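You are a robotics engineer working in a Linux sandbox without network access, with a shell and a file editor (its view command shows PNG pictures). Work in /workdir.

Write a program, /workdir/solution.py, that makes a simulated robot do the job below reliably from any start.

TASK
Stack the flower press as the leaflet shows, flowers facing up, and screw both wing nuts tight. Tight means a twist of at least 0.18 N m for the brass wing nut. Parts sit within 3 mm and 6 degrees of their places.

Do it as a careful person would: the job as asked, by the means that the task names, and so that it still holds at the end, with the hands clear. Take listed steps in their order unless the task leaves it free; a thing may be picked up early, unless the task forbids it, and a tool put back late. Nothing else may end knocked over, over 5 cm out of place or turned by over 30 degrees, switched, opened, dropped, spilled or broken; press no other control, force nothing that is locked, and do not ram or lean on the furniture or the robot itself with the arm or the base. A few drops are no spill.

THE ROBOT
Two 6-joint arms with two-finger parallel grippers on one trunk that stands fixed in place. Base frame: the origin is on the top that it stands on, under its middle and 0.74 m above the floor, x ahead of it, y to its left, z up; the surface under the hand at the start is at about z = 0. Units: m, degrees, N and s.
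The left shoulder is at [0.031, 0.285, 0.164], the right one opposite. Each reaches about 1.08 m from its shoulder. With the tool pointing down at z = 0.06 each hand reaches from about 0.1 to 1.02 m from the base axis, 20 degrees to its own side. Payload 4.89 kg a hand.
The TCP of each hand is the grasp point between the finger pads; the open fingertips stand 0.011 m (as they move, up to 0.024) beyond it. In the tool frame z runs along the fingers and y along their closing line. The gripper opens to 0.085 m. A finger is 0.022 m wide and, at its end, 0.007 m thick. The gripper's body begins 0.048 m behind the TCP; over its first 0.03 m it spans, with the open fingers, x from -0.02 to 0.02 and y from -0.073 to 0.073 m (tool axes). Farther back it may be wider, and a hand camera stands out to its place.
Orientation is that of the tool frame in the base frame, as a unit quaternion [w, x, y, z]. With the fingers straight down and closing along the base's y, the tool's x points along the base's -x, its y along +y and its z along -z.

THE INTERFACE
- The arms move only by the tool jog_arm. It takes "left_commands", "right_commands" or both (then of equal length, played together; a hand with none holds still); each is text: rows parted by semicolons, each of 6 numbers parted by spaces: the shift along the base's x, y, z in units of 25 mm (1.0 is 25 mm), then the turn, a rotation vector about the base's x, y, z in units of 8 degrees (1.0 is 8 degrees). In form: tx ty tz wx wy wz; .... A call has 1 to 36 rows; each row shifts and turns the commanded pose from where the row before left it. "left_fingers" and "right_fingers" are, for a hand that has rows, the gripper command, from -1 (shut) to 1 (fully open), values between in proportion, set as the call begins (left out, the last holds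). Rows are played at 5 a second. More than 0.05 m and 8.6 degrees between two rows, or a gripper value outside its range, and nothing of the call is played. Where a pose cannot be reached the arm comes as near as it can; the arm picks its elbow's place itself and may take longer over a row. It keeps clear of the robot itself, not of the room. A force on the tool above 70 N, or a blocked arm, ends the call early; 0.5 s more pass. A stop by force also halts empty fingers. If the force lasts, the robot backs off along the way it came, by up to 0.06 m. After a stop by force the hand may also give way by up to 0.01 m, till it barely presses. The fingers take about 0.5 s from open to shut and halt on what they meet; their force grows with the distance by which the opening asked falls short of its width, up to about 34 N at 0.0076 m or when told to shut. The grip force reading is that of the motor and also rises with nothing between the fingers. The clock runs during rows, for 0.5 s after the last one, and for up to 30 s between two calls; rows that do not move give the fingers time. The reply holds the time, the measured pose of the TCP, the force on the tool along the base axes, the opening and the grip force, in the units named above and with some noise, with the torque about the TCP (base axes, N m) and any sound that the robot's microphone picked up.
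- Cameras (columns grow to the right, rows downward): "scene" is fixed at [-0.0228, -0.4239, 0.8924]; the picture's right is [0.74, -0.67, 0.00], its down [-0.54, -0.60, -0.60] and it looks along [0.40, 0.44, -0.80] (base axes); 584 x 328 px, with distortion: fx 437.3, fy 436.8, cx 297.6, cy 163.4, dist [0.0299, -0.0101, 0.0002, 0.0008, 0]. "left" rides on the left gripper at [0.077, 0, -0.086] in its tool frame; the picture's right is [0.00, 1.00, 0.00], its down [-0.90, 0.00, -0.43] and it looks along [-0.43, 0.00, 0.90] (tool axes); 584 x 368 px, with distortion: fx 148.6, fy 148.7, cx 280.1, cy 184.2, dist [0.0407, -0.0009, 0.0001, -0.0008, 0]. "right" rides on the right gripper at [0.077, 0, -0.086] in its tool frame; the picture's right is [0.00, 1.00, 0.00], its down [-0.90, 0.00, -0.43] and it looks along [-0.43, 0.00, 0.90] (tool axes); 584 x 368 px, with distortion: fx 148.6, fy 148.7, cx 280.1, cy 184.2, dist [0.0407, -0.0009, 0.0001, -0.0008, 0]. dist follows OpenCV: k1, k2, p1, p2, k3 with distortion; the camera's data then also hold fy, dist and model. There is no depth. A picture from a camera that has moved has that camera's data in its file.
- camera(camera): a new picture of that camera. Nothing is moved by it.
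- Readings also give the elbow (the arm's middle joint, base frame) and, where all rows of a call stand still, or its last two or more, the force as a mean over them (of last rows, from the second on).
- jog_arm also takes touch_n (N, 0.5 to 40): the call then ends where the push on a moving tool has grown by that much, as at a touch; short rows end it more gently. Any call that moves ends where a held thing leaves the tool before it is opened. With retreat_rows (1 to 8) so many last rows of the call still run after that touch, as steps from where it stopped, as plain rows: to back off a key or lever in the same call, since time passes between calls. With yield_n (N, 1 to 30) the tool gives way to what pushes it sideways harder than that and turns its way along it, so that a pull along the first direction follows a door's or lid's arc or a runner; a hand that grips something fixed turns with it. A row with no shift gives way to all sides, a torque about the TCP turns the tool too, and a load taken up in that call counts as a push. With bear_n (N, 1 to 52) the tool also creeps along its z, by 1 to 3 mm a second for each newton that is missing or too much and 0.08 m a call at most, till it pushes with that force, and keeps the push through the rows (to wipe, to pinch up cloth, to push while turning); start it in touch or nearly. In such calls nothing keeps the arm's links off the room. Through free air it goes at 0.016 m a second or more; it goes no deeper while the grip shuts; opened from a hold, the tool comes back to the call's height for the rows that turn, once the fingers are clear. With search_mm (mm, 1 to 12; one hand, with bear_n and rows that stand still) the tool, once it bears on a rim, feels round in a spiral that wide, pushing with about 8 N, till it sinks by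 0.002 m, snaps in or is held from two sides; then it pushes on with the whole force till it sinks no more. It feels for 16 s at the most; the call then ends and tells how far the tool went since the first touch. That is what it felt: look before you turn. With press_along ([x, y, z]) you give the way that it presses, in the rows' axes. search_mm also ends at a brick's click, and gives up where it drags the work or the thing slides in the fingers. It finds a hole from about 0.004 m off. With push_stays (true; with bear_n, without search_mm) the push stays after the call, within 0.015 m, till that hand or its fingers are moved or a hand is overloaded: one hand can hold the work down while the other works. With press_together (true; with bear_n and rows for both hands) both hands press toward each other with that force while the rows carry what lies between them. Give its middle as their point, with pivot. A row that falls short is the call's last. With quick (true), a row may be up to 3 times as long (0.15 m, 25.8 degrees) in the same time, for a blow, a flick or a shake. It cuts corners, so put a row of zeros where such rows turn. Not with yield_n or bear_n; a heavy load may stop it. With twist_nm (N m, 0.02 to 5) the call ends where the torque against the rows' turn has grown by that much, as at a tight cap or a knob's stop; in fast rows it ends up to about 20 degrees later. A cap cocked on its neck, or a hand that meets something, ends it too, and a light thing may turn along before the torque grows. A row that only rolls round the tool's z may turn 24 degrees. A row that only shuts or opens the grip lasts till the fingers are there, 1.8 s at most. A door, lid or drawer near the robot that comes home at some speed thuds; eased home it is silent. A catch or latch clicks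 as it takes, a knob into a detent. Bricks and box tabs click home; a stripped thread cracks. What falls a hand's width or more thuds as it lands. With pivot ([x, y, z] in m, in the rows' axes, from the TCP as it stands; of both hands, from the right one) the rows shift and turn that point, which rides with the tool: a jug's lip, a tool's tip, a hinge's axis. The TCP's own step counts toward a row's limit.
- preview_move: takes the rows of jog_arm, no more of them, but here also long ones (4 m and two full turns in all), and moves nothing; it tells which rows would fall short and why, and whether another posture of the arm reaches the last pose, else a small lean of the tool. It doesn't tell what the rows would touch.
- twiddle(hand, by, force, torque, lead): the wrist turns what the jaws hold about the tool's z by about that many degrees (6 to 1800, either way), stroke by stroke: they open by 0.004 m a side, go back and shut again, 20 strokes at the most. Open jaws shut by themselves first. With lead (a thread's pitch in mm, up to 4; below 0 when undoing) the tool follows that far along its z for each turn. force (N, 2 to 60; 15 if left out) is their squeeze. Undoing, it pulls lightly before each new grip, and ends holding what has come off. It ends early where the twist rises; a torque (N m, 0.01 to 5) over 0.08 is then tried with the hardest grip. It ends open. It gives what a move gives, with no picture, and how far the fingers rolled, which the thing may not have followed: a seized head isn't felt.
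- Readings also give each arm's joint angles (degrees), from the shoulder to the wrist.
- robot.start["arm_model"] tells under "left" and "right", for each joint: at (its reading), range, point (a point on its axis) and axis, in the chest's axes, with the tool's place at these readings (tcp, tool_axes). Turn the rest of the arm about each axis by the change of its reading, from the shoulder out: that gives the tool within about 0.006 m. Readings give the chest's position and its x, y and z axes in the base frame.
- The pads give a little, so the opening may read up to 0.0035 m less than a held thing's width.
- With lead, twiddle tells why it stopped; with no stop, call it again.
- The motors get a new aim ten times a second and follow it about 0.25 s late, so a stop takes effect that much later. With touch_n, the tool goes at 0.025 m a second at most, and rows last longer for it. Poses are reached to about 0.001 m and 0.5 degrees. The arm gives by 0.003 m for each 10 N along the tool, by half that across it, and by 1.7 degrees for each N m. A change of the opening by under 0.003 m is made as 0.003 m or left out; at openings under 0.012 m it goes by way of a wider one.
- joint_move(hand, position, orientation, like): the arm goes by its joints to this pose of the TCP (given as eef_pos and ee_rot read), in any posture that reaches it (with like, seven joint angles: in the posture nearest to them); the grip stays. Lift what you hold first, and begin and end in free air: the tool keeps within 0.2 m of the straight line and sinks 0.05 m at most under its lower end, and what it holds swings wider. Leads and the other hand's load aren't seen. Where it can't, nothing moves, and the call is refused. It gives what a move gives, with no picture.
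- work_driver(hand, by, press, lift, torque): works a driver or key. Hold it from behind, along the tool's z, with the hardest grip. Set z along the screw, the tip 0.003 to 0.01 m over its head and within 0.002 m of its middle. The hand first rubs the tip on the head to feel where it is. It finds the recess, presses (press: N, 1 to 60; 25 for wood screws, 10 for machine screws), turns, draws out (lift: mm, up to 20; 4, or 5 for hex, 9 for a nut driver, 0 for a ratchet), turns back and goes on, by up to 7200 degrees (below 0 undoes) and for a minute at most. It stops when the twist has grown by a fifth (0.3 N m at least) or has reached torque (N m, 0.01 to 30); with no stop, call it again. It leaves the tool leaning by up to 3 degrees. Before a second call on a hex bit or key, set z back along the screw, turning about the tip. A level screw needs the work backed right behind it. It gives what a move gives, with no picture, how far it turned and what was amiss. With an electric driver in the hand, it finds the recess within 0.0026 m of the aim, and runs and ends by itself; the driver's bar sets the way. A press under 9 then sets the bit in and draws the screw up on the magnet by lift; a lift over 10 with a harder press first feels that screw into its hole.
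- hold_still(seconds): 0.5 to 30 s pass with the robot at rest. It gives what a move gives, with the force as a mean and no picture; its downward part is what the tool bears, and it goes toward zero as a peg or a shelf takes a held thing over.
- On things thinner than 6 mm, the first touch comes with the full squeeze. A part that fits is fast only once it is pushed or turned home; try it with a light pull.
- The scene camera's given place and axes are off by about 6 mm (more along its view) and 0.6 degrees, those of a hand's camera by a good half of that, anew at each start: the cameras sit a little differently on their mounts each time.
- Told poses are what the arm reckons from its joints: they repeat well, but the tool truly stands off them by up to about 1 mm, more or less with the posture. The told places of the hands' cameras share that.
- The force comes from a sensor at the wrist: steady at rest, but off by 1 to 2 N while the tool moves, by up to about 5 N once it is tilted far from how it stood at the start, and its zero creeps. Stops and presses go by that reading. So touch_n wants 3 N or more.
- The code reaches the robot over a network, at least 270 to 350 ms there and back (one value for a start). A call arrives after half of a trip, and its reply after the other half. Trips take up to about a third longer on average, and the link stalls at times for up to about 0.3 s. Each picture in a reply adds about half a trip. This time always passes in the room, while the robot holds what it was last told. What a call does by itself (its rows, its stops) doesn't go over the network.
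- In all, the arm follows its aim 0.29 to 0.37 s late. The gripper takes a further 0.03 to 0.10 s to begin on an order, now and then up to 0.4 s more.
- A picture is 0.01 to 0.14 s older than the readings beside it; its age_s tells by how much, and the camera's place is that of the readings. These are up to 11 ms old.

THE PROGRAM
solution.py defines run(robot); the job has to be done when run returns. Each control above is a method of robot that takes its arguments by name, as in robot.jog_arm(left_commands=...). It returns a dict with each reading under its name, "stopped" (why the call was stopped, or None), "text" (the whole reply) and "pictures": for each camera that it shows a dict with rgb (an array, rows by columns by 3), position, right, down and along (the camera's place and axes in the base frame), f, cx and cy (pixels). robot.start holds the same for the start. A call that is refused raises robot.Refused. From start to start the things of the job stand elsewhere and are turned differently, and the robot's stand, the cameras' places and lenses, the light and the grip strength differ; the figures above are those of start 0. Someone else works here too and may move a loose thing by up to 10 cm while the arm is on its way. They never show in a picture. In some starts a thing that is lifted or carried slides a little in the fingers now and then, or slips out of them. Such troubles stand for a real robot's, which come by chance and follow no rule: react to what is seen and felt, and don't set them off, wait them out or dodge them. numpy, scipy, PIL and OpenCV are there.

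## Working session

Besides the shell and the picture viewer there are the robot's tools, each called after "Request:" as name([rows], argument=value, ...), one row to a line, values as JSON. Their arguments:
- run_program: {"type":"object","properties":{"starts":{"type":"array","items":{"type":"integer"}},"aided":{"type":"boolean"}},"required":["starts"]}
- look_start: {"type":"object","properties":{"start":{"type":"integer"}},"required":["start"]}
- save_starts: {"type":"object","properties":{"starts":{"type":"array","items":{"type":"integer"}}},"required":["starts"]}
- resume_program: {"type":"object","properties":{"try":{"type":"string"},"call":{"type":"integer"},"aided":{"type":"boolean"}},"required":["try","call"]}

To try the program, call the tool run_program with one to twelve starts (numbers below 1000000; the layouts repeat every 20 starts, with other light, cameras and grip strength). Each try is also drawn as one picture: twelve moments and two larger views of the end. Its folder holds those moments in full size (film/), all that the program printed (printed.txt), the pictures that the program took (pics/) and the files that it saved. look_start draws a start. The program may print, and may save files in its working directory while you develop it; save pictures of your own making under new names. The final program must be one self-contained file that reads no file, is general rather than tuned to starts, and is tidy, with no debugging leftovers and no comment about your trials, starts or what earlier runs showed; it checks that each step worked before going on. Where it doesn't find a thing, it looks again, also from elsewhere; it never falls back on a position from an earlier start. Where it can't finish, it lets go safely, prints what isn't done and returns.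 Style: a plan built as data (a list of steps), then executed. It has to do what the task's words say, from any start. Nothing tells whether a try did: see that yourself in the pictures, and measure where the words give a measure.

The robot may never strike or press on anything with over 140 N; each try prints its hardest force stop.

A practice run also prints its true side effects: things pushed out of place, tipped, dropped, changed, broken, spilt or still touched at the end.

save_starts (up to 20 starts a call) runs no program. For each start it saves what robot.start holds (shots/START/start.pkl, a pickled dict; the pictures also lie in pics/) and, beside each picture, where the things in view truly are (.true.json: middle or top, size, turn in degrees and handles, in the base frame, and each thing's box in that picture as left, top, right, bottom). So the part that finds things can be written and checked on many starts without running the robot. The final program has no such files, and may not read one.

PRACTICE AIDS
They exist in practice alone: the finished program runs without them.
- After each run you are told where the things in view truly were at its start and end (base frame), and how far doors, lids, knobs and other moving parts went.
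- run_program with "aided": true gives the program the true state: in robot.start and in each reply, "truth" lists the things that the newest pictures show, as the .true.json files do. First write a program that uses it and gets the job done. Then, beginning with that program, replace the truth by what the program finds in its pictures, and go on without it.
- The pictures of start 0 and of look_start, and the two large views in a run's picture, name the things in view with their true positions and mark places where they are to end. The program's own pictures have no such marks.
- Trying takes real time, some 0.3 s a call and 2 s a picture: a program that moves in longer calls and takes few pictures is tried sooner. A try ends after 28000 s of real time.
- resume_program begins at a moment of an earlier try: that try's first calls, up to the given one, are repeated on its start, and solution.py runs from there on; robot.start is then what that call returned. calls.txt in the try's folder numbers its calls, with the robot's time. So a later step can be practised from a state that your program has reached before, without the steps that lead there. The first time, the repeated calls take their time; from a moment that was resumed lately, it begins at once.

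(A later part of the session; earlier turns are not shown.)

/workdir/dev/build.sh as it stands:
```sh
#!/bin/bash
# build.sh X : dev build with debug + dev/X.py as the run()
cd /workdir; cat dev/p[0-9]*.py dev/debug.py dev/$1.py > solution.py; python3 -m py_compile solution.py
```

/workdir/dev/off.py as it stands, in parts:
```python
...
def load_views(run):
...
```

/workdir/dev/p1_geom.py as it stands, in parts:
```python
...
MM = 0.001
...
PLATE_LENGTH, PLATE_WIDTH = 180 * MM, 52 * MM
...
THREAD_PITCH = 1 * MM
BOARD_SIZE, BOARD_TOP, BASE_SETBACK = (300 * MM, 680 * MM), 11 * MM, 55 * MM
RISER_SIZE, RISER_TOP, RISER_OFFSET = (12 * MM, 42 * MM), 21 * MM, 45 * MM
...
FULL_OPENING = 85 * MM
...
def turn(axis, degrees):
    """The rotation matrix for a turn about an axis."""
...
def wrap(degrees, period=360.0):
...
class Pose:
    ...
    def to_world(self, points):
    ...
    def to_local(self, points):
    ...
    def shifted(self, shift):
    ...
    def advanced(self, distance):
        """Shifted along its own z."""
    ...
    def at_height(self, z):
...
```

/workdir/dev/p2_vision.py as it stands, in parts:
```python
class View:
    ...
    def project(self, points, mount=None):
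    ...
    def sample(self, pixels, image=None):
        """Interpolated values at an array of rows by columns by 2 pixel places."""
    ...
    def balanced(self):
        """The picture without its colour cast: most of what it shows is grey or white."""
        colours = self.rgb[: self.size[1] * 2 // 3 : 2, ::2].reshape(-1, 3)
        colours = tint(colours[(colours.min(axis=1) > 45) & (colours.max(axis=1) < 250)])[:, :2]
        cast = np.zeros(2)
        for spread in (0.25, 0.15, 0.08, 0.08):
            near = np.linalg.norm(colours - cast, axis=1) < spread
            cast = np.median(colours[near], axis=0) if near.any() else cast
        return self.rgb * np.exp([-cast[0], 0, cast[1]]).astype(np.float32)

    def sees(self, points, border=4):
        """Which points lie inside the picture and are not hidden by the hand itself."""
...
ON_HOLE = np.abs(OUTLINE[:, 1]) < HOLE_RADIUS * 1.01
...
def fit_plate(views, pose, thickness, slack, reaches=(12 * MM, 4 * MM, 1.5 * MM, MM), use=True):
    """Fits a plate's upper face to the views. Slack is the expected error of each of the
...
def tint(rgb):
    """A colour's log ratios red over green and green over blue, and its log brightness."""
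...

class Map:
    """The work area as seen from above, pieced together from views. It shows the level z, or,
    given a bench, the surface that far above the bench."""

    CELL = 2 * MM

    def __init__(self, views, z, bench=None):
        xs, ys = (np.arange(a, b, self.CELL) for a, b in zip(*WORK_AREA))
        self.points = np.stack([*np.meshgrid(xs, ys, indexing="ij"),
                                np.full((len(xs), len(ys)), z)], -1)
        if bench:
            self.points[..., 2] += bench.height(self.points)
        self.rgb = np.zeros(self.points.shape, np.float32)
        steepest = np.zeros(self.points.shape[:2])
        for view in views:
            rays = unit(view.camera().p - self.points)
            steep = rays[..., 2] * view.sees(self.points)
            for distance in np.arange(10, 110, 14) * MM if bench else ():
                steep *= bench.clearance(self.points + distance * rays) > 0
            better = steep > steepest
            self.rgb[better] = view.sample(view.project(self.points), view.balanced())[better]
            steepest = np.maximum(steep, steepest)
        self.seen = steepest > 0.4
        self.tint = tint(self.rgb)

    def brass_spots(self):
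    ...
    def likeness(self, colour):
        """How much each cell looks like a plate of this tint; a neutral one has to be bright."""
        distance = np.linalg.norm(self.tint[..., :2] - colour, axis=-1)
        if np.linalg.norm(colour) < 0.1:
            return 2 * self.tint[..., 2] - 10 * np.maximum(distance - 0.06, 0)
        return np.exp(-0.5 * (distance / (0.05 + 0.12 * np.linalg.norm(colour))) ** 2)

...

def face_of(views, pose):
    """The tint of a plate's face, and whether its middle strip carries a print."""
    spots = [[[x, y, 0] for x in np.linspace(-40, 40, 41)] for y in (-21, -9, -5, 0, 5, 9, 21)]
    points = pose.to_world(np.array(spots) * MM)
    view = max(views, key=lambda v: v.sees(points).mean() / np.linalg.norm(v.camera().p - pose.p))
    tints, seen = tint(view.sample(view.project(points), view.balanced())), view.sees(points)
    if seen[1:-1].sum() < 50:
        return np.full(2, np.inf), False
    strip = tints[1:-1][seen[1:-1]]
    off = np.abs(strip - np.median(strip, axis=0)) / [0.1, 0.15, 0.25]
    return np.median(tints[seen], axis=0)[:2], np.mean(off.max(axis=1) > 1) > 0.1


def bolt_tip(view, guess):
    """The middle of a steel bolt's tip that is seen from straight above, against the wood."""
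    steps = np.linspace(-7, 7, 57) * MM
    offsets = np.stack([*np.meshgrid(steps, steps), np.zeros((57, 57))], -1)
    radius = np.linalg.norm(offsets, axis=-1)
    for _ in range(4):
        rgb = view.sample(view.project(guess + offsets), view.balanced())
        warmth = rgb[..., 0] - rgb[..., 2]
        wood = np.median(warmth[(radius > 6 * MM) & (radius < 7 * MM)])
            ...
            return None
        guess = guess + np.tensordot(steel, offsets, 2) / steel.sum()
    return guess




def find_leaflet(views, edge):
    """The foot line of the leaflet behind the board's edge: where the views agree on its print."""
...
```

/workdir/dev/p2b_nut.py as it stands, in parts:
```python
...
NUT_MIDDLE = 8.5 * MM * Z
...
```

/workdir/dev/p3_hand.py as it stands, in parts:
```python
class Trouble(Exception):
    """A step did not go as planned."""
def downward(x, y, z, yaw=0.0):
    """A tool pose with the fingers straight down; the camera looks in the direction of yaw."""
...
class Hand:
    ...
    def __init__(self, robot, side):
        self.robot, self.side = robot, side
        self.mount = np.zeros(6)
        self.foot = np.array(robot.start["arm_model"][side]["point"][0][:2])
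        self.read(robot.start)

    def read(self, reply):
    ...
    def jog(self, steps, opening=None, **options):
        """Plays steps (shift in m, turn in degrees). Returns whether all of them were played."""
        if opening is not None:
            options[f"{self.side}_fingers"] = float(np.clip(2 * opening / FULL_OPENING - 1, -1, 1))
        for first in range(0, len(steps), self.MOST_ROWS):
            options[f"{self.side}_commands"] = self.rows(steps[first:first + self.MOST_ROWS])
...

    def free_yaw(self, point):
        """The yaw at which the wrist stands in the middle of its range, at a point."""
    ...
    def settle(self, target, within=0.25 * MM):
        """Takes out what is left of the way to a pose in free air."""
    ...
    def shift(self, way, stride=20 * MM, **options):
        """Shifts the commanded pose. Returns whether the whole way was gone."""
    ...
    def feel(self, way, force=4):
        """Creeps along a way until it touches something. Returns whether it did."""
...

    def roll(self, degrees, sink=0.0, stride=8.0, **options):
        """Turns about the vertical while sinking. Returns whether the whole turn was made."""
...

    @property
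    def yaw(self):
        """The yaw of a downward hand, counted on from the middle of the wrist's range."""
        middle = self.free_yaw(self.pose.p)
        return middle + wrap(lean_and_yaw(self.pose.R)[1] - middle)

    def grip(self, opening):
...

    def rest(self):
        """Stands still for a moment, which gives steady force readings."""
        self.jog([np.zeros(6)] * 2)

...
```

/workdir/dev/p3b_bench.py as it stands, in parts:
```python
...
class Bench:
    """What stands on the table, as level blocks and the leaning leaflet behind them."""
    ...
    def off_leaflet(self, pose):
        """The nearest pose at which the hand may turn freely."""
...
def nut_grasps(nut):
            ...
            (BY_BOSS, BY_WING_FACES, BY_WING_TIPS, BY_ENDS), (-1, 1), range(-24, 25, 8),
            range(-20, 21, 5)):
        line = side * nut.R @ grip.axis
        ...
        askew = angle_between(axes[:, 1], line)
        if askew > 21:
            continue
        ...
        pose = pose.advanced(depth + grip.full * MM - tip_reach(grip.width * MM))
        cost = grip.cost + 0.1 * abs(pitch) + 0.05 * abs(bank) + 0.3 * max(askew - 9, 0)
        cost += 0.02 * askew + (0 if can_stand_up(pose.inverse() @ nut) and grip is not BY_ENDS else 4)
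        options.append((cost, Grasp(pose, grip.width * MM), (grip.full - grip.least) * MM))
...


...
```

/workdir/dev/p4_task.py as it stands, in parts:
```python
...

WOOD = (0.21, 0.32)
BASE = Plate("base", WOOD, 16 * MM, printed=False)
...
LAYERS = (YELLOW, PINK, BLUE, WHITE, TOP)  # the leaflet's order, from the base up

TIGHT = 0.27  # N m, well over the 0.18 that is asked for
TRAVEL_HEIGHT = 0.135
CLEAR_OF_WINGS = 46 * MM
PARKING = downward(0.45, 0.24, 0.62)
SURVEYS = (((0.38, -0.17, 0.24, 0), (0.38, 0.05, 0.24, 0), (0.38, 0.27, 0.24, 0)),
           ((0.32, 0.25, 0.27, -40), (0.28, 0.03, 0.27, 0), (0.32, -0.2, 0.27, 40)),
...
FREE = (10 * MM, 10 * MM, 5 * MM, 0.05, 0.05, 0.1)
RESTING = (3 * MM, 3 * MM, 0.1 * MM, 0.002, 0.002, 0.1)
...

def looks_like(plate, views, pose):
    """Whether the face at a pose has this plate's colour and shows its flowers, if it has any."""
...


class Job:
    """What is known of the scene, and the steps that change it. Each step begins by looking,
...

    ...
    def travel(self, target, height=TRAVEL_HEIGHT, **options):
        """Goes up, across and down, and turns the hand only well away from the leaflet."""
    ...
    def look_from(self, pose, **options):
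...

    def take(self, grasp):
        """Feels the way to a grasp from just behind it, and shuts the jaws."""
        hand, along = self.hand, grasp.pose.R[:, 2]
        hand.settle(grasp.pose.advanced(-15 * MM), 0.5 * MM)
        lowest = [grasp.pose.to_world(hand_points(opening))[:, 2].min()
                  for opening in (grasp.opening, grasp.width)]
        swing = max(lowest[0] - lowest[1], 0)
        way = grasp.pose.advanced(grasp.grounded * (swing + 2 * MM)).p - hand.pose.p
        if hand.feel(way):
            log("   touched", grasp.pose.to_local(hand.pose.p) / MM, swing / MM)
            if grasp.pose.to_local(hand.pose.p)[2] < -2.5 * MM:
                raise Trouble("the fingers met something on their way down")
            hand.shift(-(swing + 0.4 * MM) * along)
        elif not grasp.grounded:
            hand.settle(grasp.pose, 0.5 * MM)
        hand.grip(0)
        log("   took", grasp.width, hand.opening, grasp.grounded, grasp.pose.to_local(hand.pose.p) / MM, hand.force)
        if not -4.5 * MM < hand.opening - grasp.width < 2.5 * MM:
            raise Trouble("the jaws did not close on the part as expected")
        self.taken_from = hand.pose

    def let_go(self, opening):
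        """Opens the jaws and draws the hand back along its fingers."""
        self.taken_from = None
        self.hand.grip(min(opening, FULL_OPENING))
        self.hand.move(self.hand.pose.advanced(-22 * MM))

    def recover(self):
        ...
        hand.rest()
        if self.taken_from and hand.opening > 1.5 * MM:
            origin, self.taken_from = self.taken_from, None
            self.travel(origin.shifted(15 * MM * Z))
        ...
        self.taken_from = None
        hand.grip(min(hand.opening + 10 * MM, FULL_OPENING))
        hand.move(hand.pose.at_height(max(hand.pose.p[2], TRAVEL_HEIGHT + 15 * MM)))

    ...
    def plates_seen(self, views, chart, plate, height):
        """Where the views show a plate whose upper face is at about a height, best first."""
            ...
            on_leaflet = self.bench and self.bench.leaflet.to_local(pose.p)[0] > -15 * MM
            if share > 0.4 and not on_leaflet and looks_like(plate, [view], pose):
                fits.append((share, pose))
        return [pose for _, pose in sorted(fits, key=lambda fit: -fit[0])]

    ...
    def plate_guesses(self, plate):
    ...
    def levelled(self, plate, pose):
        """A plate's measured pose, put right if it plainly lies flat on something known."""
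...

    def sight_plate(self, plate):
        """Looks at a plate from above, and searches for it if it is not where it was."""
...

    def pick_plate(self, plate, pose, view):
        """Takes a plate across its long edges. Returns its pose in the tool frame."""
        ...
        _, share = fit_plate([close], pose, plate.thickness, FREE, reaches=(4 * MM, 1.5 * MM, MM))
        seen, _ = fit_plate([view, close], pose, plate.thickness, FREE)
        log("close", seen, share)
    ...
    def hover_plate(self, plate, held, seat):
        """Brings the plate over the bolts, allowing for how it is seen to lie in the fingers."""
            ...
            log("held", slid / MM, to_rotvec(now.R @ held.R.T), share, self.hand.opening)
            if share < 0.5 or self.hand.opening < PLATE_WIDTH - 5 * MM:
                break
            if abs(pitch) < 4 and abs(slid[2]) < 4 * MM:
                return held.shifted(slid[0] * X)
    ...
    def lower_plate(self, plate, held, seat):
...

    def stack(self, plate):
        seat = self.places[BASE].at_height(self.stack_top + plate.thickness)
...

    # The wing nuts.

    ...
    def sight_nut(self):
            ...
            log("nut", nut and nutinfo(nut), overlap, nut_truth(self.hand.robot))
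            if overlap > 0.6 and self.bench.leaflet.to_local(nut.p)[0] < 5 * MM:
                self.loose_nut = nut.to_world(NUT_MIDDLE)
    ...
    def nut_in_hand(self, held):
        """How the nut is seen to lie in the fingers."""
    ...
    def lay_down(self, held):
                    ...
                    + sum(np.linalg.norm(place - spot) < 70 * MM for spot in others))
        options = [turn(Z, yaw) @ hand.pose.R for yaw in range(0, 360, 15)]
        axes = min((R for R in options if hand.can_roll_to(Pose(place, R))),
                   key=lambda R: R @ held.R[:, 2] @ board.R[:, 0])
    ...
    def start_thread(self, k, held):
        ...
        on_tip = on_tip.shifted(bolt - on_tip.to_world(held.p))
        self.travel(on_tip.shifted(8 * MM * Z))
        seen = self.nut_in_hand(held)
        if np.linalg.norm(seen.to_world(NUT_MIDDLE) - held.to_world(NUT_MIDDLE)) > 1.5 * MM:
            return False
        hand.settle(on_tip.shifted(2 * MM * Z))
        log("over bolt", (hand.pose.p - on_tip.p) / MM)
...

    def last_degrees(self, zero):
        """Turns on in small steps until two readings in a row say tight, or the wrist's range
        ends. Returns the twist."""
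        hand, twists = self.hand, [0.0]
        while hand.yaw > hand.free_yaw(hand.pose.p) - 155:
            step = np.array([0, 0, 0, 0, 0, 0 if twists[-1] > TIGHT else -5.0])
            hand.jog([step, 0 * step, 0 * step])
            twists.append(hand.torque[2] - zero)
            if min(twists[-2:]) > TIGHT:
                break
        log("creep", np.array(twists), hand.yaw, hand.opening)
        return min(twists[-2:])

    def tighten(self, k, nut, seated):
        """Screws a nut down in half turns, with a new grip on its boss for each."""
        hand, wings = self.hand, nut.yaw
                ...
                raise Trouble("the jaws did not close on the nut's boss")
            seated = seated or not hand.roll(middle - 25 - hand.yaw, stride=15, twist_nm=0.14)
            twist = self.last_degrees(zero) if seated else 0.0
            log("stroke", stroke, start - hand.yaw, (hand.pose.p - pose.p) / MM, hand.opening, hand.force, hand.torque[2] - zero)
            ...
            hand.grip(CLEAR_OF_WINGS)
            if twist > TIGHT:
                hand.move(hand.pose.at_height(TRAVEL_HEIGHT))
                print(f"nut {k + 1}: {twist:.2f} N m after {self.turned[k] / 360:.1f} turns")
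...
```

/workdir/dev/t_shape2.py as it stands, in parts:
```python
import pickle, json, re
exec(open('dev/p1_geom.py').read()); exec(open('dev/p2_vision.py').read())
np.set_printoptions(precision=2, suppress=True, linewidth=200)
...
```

View /workdir/v/a.png

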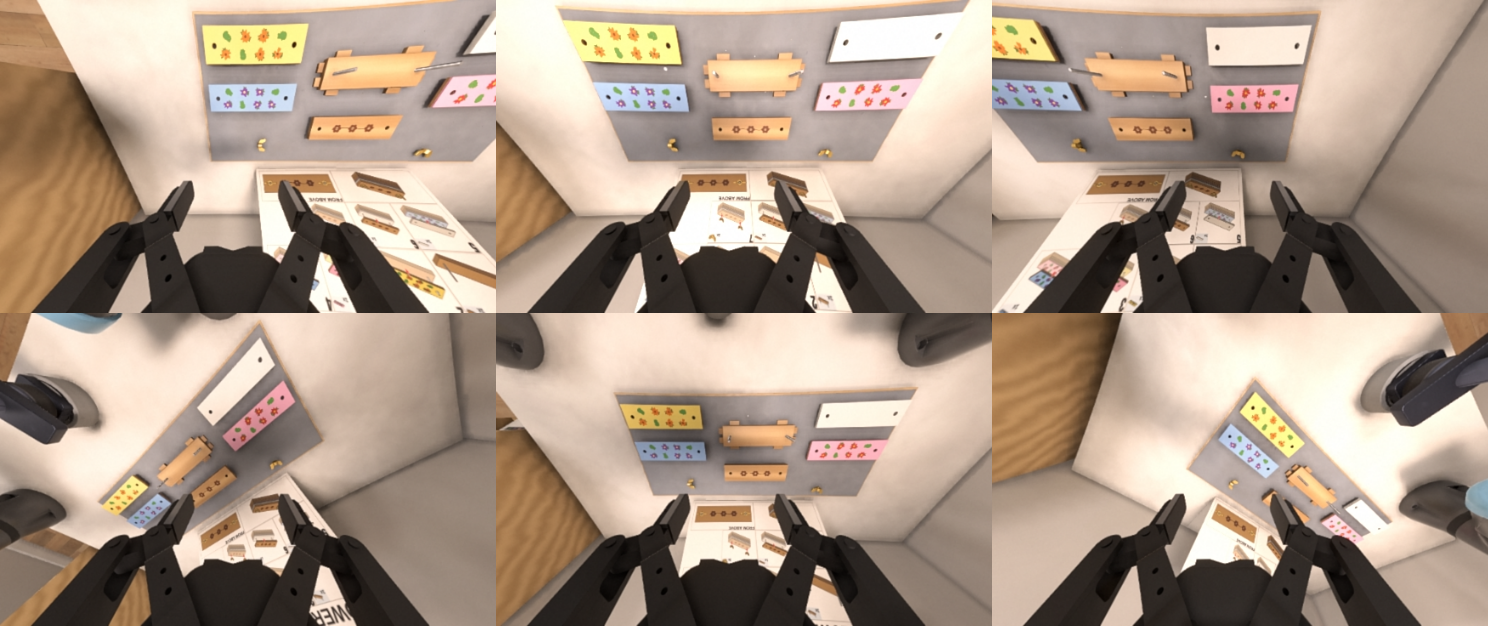

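```bash
cd /workdir && python3 - <<'E'
def sub(f, pairs):
    s=open(f).read()
    for a,b in pairs:
        if isinstance(a,tuple):
            i=s.index(a[0]); k=s.index(a[1],i); s=s[:i]+b+s[k:]
        else:
            assert s.count(a)==1,(f,a,s.count(a)); s=s.replace(a,b)
    open(f,'w').write(s)
open('dev/sub.py','w').write('''def sub(f, pairs):
    f='/workdir/dev/'+f
    s=open(f).read()
    for a,b in pairs:
        if isinstance(a,tuple):
            assert s.count(a[0])==1,(f,a,s.count(a[0]))
            i=s.index(a[0]); k=s.index(a[1],i) if a[1] else len(s); s=s[:i]+b+s[k:]
        else:
            assert s.count(a)==1,(f,a,s.count(a)); s=s.replace(a,b)
    open(f,'w').write(s)
''')
sub('dev/p2_vision.py',[
("        return self.rgb * np.exp([-cast[0], 0, cast[1]]).astype(np.float32)\n",
"""        gains = np.exp([-cast[0], 0, cast[1]])
        return np.minimum(self.rgb * gains / gains.min(), 255).astype(np.float32)
"""),
("class Map:\n",'''def tint_distance(rgb, colour):
    """How far colours are from a tint, of which a bright picture may clip some channels."""
    shades = np.exp([colour[0], 0, -colour[1]])
    weakest = np.argmin(shades)
    exposure = np.minimum(rgb[..., weakest] / shades[weakest], 300 / shades.max())
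    expected = np.minimum(exposure[..., None] * shades + 3 * (shades - 1), 255)
    return np.linalg.norm((tint(rgb) - tint(expected))[..., :2], axis=-1)


class Map:
'''),
("        self.seen = steepest > 0.4\n        self.tint = tint(self.rgb)\n","        self.seen = steepest > 0.4\n"),
("        distance = np.linalg.norm(self.tint[..., :2] - colour, axis=-1)\n","        distance = tint_distance(self.rgb, colour)\n"),
("2 * self.tint[..., 2] - 10","2 * tint(self.rgb)[..., 2] - 10"),
(("def face_of(","def bolt_tip("),'''def face_of(view, pose):
    """The colour of a plate's face, and whether its middle strip carries a print."""
    spots = [[[x, y, 0] for x in np.linspace(-40, 40, 41)] for y in (-21, -9, -5, 0, 5, 9, 21)]
    points = pose.to_world(np.array(spots) * MM)
    colours, seen = view.sample(view.project(points), view.balanced()), view.sees(points)
    if seen[1:-1].sum() < 50:
        return None, False
    strip = tint(colours[1:-1][seen[1:-1]])
    off = np.abs(strip - np.median(strip, axis=0)) / [0.1, 0.15, 0.25]
    log("      print", np.mean(off.max(axis=1) > 1))
    return np.median(colours[seen], axis=0), np.mean(off.max(axis=1) > 1) > 0.1


'''),
("    return guess\n\n\n\n\n","    return guess\n\n\n"),
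])
sub('dev/p3_hand.py',[
("        self.mount = np.zeros(6)\n","        self.mount = np.zeros(6)\n        self.asked = FULL_OPENING\n"),
("""            options[f"{self.side}_fingers"] = float(np.clip(2 * opening / FULL_OPENING - 1, -1, 1))
""","""            self.asked = float(np.clip(opening, 0, FULL_OPENING))
            options[f"{self.side}_fingers"] = 2 * self.asked / FULL_OPENING - 1
"""),
("    def rest(self):\n",'''    @property
    def holds(self):
        return self.opening > self.asked + 1.5 * MM

    def rest(self):
'''),
])
sub('dev/p3b_bench.py',[
("            range(-20, 21, 5)):","            range(-20, 21, 4)):"),
("        cost = grip.cost + 0.1 * abs(pitch) + 0.05 * abs(bank) + 0.3 * max(askew - 9, 0)\n",
 "        cost = grip.cost + 0.1 * abs(pitch) + 0.3 * max(abs(bank) - 4, 0) + 0.2 * max(askew - 15, 0)\n"),
("        cost += 0.02 * askew + (0","        cost += 0.05 * askew + (0"),
("        if askew > 21:","        if askew > 20:"),
])
sub('dev/p4_task.py',[
("TIGHT = 0.27","TIGHT = 0.28"),
("CLEAR_OF_WINGS = 46 * MM\n","CLEAR_OF_WINGS = 46 * MM\nSQUEEZE = 8.5 * MM  # an opening that falls this far short of a thing's width gives the full grip\n"),
(("def looks_like(","class Job:"),'''def looks_like(plate, view, pose):
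    """Whether the face at a pose has this plate's colour and shows its flowers, if it has any."""
    colour, printed = face_of(view, pose)
    log("   face", plate.name, colour, printed)
    if colour is None or printed != plate.printed:
        return False
    return min(LAYERS, key=lambda other: tint_distance(colour, other.tint)).tint == plate.tint


'''),
(("    def take(self","    def let_go("),'''    def take(self, grasp):
        """Feels the way to a grasp from just behind it, and shuts the jaws."""
        hand = self.hand
        hand.settle(grasp.pose.advanced(-15 * MM), 0.5 * MM)
        touched = hand.feel(grasp.pose.advanced(grasp.grounded * 4 * MM).p - hand.pose.p)
        log("   felt", touched, grasp.pose.to_local(hand.pose.p) / MM)
        if touched and grasp.pose.to_local(hand.pose.p)[2] < -2.5 * MM:
            raise Trouble("the fingers met something on their way down")
        if touched:  # grounded fingers press a little, so that they cannot ride up on a wing
            hand.shift((1.5 if grasp.grounded else -2) * MM * grasp.pose.R[:, 2])
        elif not grasp.grounded:
            hand.settle(grasp.pose, 0.5 * MM)
        hand.grip(grasp.width - SQUEEZE)
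        log("   took", grasp.width, hand.opening, grasp.grounded, grasp.pose.to_local(hand.pose.p) / MM, hand.force)
        if not hand.holds or abs(hand.opening - grasp.width) > 3.5 * MM:
            raise Trouble("the jaws did not close on the part as expected")
        self.taken_from = hand.pose

'''),
("        self.hand.grip(min(opening, FULL_OPENING))\n","        self.hand.grip(opening)\n"),
("        if self.taken_from and hand.opening > 1.5 * MM:\n","        if self.taken_from and hand.holds:\n"),
("        hand.grip(min(hand.opening + 10 * MM, FULL_OPENING))\n","        hand.grip(hand.opening + 12 * MM)\n"),
("and looks_like(plate, [view], pose):\n                fits","and looks_like(plate, view, pose):\n                fits"),
(("    def sight_plate(","    def pick_plate("),'''    def view_of_plate(self, place, turned=0):
        height = max(TRAVEL_HEIGHT, place.p[2] + 75 * MM)
        pose = downward(*place.p[:2], height, 60 + wrap(place.yaw - 60, 180) + turned)
        return self.look_from(self.bench.off_leaflet(pose), opening=PLATE_WIDTH + 10 * MM)

    def sight_plate(self, plate):
        """Looks at a plate from two sides, and searches for it if it is not where it was."""
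        for guess in self.plate_guesses(plate):
            views = [self.view_of_plate(guess, turned) for turned in (-70, 0)]
            pose, share = fit_plate(views, guess, plate.thickness, FREE)
            log("sight", plate.name, pose, share)
            if share > 0.7 and looks_like(plate, views[-1], pose):
                self.places[plate] = self.levelled(plate, pose)
                return self.places[plate], views
        raise Trouble(f"the {plate.name} is not in sight with its face up")

'''),
("    def pick_plate(self, plate, pose, view):","    def pick_plate(self, plate, pose, views):"),
("fit_plate([view, close], pose","fit_plate([*views, close], pose"),
("if share < 0.5 or self.hand.opening < PLATE_WIDTH - 5 * MM:","if share < 0.5 or not self.hand.holds:"),
("abs(pitch) < 4 and abs(slid[2]) < 4 * MM","abs(pitch) < 4 and abs(slid[2]) < 6 * MM"),
(("    def stack(self","    # The wing nuts."),'''    def lies_on(self, plate, seat):
        """Whether a plate is seen to lie flat and face up in its place on the stack."""
        if np.linalg.norm(self.places[plate].p - seat.p) > 10 * MM:
            return False
        view = self.view_of_plate(seat)
        pose, share = fit_plate([view], seat, plate.thickness, RESTING, (4 * MM, 1.5 * MM, MM), ~ON_HOLE)
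        log("lies on", (pose.p - seat.p) / MM, pose.yaw, share)
        in_place = np.linalg.norm(pose.p - seat.p) < 2.5 * MM and abs(pose.yaw - seat.yaw) < 3
        return share > 0.75 and in_place and looks_like(plate, view, pose)

    def stack(self, plate):
        seat = self.places[BASE].at_height(self.stack_top + plate.thickness)
        if not self.lies_on(plate, seat):
            held = self.pick_plate(plate, *self.sight_plate(plate))
            self.lower_plate(plate, self.hover_plate(plate, held, seat), seat)
            if not self.lies_on(plate, seat):
                raise Trouble(f"the {plate.name} does not lie flat on the stack")
        self.stack_top = seat.p[2]
        self.bench.blocks[plate] = seat, (PLATE_LENGTH, PLATE_WIDTH)

'''),
("            if overlap > 0.6 and self.bench.leaflet","            if overlap > 0.66 and self.bench.leaflet"),
("""        options = [turn(Z, yaw) @ hand.pose.R for yaw in range(0, 360, 15)]
""","""        nut = hand.pose @ held
        level = turn(np.cross(nut.R[:, 2], Z), np.clip(nut.tilt - 90, 0, 40))
        options = [turn(Z, yaw) @ level @ hand.pose.R for yaw in range(0, 360, 15)]
"""),
("""        self.travel(on_tip.shifted(8 * MM * Z))
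        seen = self.nut_in_hand(held)
        if np.linalg.norm(seen.to_world(NUT_MIDDLE) - held.to_world(NUT_MIDDLE)) > 1.5 * MM:
            return False
""","""        before = self.nut_in_hand(held)
        self.travel(on_tip.shifted(10 * MM * Z))
        slid = self.nut_in_hand(held).to_world(NUT_MIDDLE) - before.to_world(NUT_MIDDLE)
        if np.linalg.norm(slid) > 1.2 * MM:
            return False
"""),
(("    def last_degrees(","    def tighten("),'''    def last_degrees(self, zero):
        """Turns on in small steps until the nut is tight or the wrist's range ends. Returns the
        twist, if most of it is still there a moment later."""
        hand, twist = self.hand, 0.0
        while twist < TIGHT and hand.yaw > hand.free_yaw(hand.pose.p) - 155:
            hand.jog([[0, 0, 0, 0, 0, -5], np.zeros(6), np.zeros(6)])
            twist = hand.torque[2] - zero
            log("   creep", twist, hand.yaw, hand.opening)
            if twist >= TIGHT:
                hand.rest()
                log("   rested", hand.torque[2] - zero)
                twist = min(twist, 2 * (hand.torque[2] - zero))
        return twist

'''),
("""            seated = seated or not hand.roll(middle - 25 - hand.yaw, stride=15, twist_nm=0.14)
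""","""            seated = seated or not hand.roll(middle - 25 - hand.yaw, sink=0.7 * THREAD_PITCH,
                                             stride=15, twist_nm=0.14)
"""),
("            if twist > TIGHT:\n                hand.move","            if twist >= TIGHT:\n                hand.move"),
])
E
sed -i 's/print(i,n\[.centre.\]/if i in (0,1,2,3,6,8,10,15,19): print(i,n["centre"]/' dev/t_plan.py; python3 dev/t_plan.py
cat > dev/t_first.py <<'E'
exec(open('/workdir/dev/off.py').read())
class R0: start=pickle.load(open('/workdir/shots/0/start.pkl','rb'))
L=[]
def log(*a): L.append(a)
for run in sys.argv[1:]:
    V=load_views(run)[:3]
    for v in V: v.mount=np.zeros(6)
    j=Job(R0); chart=Map(V,RISER_TOP+8*MM); out=[]
    for plate in (BASE,*LAYERS):
        h=(BOARD_TOP if plate is BASE else RISER_TOP)+plate.thickness; L.clear()
        seen=j.plates_seen(V,chart,plate,h)
        if plate is BASE and seen: j.bench=Bench(seen[0])
        k=next((i for i,a in enumerate(L) if 'cand' in a[0] and seen and a[2] is seen[0]),None)
        out.append('%s n%d '%(plate.name[:4],len(seen))+('sh%.2f pr%.2f d%.2f'%(L[k][3],L[k+1][1],tint_distance(L[k+2][2],plate.tint)) if seen else 'MISSING'))
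    print(run[-7:],' | '.join(out))
E
python3 dev/t_first.py 012 $(ls runs | grep ^013)
```

```text
0 [0.412, 0.2, 0.019] -132.0 90 gap 93 w35 lean [ 3. -3.] yaw  -42 tip 11.1 STAND 0.1s | w35 lean [-3.  3.] yaw  -42 tip 11.1 STAND 0.1s
0 [0.446, 0.119, 0.019] 101.0 90 gap 58 w35 lean [-4. -1.] yaw -169 tip 11.1 STAND 0.1s | w19 lean [ 0. -0.] yaw  101 tip 11.4 fetch 0.2s
1 [0.46, 0.146, 0.019] 72.0 90 gap 47 w19 lean [ 0. -0.] yaw   72 tip 11.4 fetch 0.2s | w19 lean [ 0. -0.] yaw   72 tip 11.4 fetch 0.1s
1 [0.483, 0.031, 0.01] -129.0 0 gap 23 w35 lean [-5. -6.] yaw  -39 tip 13.1 STAND 0.3s
2 [0.543, -0.132, 0.007] -97.0 90 gap 12 w35 lean [ 3. -8.] yaw   -7 tip 0.0 STAND 0.1s | w35 lean [-5. -7.] yaw   -7 tip 0.5 STAND 0.1s
2 [0.498, -0.101, 0.019] 108.0 90 gap 59 w19 lean [ 0. -0.] yaw  108 tip 11.4 fetch 0.1s | w19 lean [ 0. -0.] yaw  108 tip 11.4 fetch 0.1s
3 [0.415, 0.213, 0.019] 130.0 90 gap 73 w19 lean [ 0. -0.] yaw  130 tip 11.4 fetch 0.1s | w19 lean [ 0. -0.] yaw  130 tip 11.4 fetch 0.1s
3 [0.436, -0.039, 0.019] 1.0 90 gap 51 w35 lean [-0.  4.] yaw   91 tip 11.1 STAND 0.1s | w35 lean [ 0. -4.] yaw   91 tip 11.1 STAND 0.1s
6 [0.411, -0.047, 0.019] -76.0 90 gap 94 w35 lean [4. 1.] yaw   14 tip 11.1 STAND 0.1s | w35 lean [-4. -1.] yaw   14 tip 11.1 STAND 0.1s
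6 [0.481, -0.094, 0.009] 15.0 85 gap 25 w19 lean [8. 2.] yaw   15 tip 7.7 fetch 0.3s
8 [0.481, 0.254, 0.012] 139.0 26 gap 25 w4 lean [ 0. -0.] yaw  -38 tip 12.8 STAND 0.2s
8 [0.369, -0.046, 0.019] -115.0 90 gap 136 w35 lean [ 4. -2.] yaw  -25 tip 11.1 STAND 0.1s | w35 lean [-4.  2.] yaw  -25 tip 11.1 STAND 0.1s
10 [0.488, 0.048, 0.019] 22.0 90 gap 68 w35 lean [-1.  4.] yaw  112 tip 11.1 STAND 0.1s | w35 lean [ 1. -4.] yaw  112 tip 11.1 STAND 0.1s
10 [0.504, -0.192, 0.019] 11.0 90 gap 52 w35 lean [-1.  4.] yaw  101 tip 10.6 STAND 0.1s | w35 lean [ 1. -4.] yaw  101 tip 11.1 STAND 0.1s
15 [0.511, 0.271, 0.019] 72.0 90 gap 41 w19 lean [ 0. -0.] yaw   72 tip 11.4 fetch 0.1s | w19 lean [ 0. -0.] yaw   72 tip 11.4 fetch 0.1s
15 [0.511, 0.003, 0.019] 117.0 90 gap 41 w19 lean [ 0. -0.] yaw  117 tip 11.4 fetch 0.1s | w19 lean [ 0. -0.] yaw  117 tip 11.4 fetch 0.1s
19 [0.438, 0.248, 0.019] -82.0 90 gap 68 w35 lean [4. 1.] yaw    8 tip 11.1 STAND 0.1s | w35 lean [-4. -1.] yaw    8 tip 11.1 STAND 0.1s
19 [0.461, 0.144, 0.019] 36.0 90 gap 46 w35 lean [-2.  3.] yaw  126 tip 10.6 STAND 0.1s | w35 lean [ 2. -3.] yaw  126 tip 11.1 STAND 0.1s
012 base n1 sh0.69 pr0.00 d0.10 | yell n1 sh1.00 pr0.24 d0.03 | pink n1 sh1.00 pr0.27 d0.04 | blue n1 sh1.00 pr0.24 d0.03 | whit n1 sh1.00 pr0.00 d0.05 | wood n1 sh1.00 pr0.25 d0.03
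start20 base n1 sh0.76 pr0.00 d0.09 | yell n1 sh1.00 pr0.24 d0.05 | pink n1 sh1.00 pr0.27 d0.04 | blue n1 sh1.00 pr0.25 d0.05 | whit n1 sh1.00 pr0.00 d0.04 | wood n1 sh1.00 pr0.25 d0.03
start25 base n1 sh0.79 pr0.00 d0.09 | yell n1 sh1.00 pr0.24 d0.02 | pink n1 sh1.00 pr0.27 d0.04 | blue n1 sh1.00 pr0.22 d0.03 | whit n1 sh1.00 pr0.00 d0.05 | wood n1 sh1.00 pr0.25 d0.04
start27 base n1 sh0.76 pr0.00 d0.10 | yell n1 sh1.00 pr0.25 d0.04 | pink n1 sh1.00 pr0.27 d0.04 | blue n1 sh1.00 pr0.23 d0.03 | whit n1 sh1.00 pr0.00 d0.05 | wood n1 sh1.00 pr0.25 d0.05
start29 base n1 sh0.69 pr0.00 d0.07 | yell n1 sh1.00 pr0.25 d0.01 | pink n1 sh1.00 pr0.26 d0.04 | blue n1 sh1.00 pr0.26 d0.03 | whit n1 sh1.00 pr0.00 d0.05 | wood n1 sh1.00 pr0.28 d0.04
start32 base n1 sh0.86 pr0.00 d0.08 | yell n1 sh1.00 pr0.25 d0.05 | pink n1 sh1.00 pr0.27 d0.04 | blue n1 sh1.00 pr0.24 d0.05 | whit n1 sh1.00 pr0.00 d0.05 | wood n1 sh1.00 pr0.29 d0.03
start34 base n1 sh0.73 pr0.00 d0.10 | yell n1 sh1.00 pr0.25 d0.02 | pink n1 sh1.00 pr0.27 d0.04 | blue n1 sh1.00 pr0.25 d0.04 | whit n1 sh1.00 pr0.00 d0.05 | wood n1 sh1.00 pr0.24 d0.06
start36 base n1 sh0.78 pr0.00 d0.10 | yell n1 sh1.00 pr0.20 d0.11 | pink n1 sh1.00 pr0.26 d0.05 | blue n1 sh1.00 pr0.21 d0.02 | whit n1 sh1.00 pr0.00 d0.00 | wood n1 sh1.00 pr0.31 d0.02
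start39 base n1 sh0.76 pr0.00 d0.08 | yell n1 sh1.00 pr0.24 d0.04 | pink n1 sh1.00 pr0.26 d0.04 | blue n1 sh1.00 pr0.22 d0.05 | whit n1 sh1.00 pr0.00 d0.06 | wood n1 sh1.00 pr0.22 d0.04
```

```bash
cd /workdir && sed -i 's/^WOOD = (0.21, 0.32)/WOOD = (0.19, 0.28)/' dev/p4_task.py && python3 dev/t_first.py 012 013_start36 013_start32 && dev/build.sh full
```

```text
012 base n1 sh0.69 pr0.00 d0.06 | yell n1 sh1.00 pr0.24 d0.03 | pink n1 sh1.00 pr0.27 d0.04 | blue n1 sh1.00 pr0.24 d0.03 | whit n1 sh1.00 pr0.00 d0.05 | wood n1 sh1.00 pr0.25 d0.02
start36 base n1 sh0.78 pr0.00 d0.05 | yell n1 sh1.00 pr0.20 d0.11 | pink n1 sh1.00 pr0.26 d0.05 | blue n1 sh1.00 pr0.21 d0.02 | whit n1 sh1.00 pr0.00 d0.00 | wood n1 sh1.00 pr0.31 d0.03
start32 base n1 sh0.86 pr0.00 d0.03 | yell n1 sh1.00 pr0.25 d0.05 | pink n1 sh1.00 pr0.27 d0.04 | blue n1 sh1.00 pr0.24 d0.05 | whit n1 sh1.00 pr0.00 d0.05 | wood n1 sh1.00 pr0.29 d0.06
```

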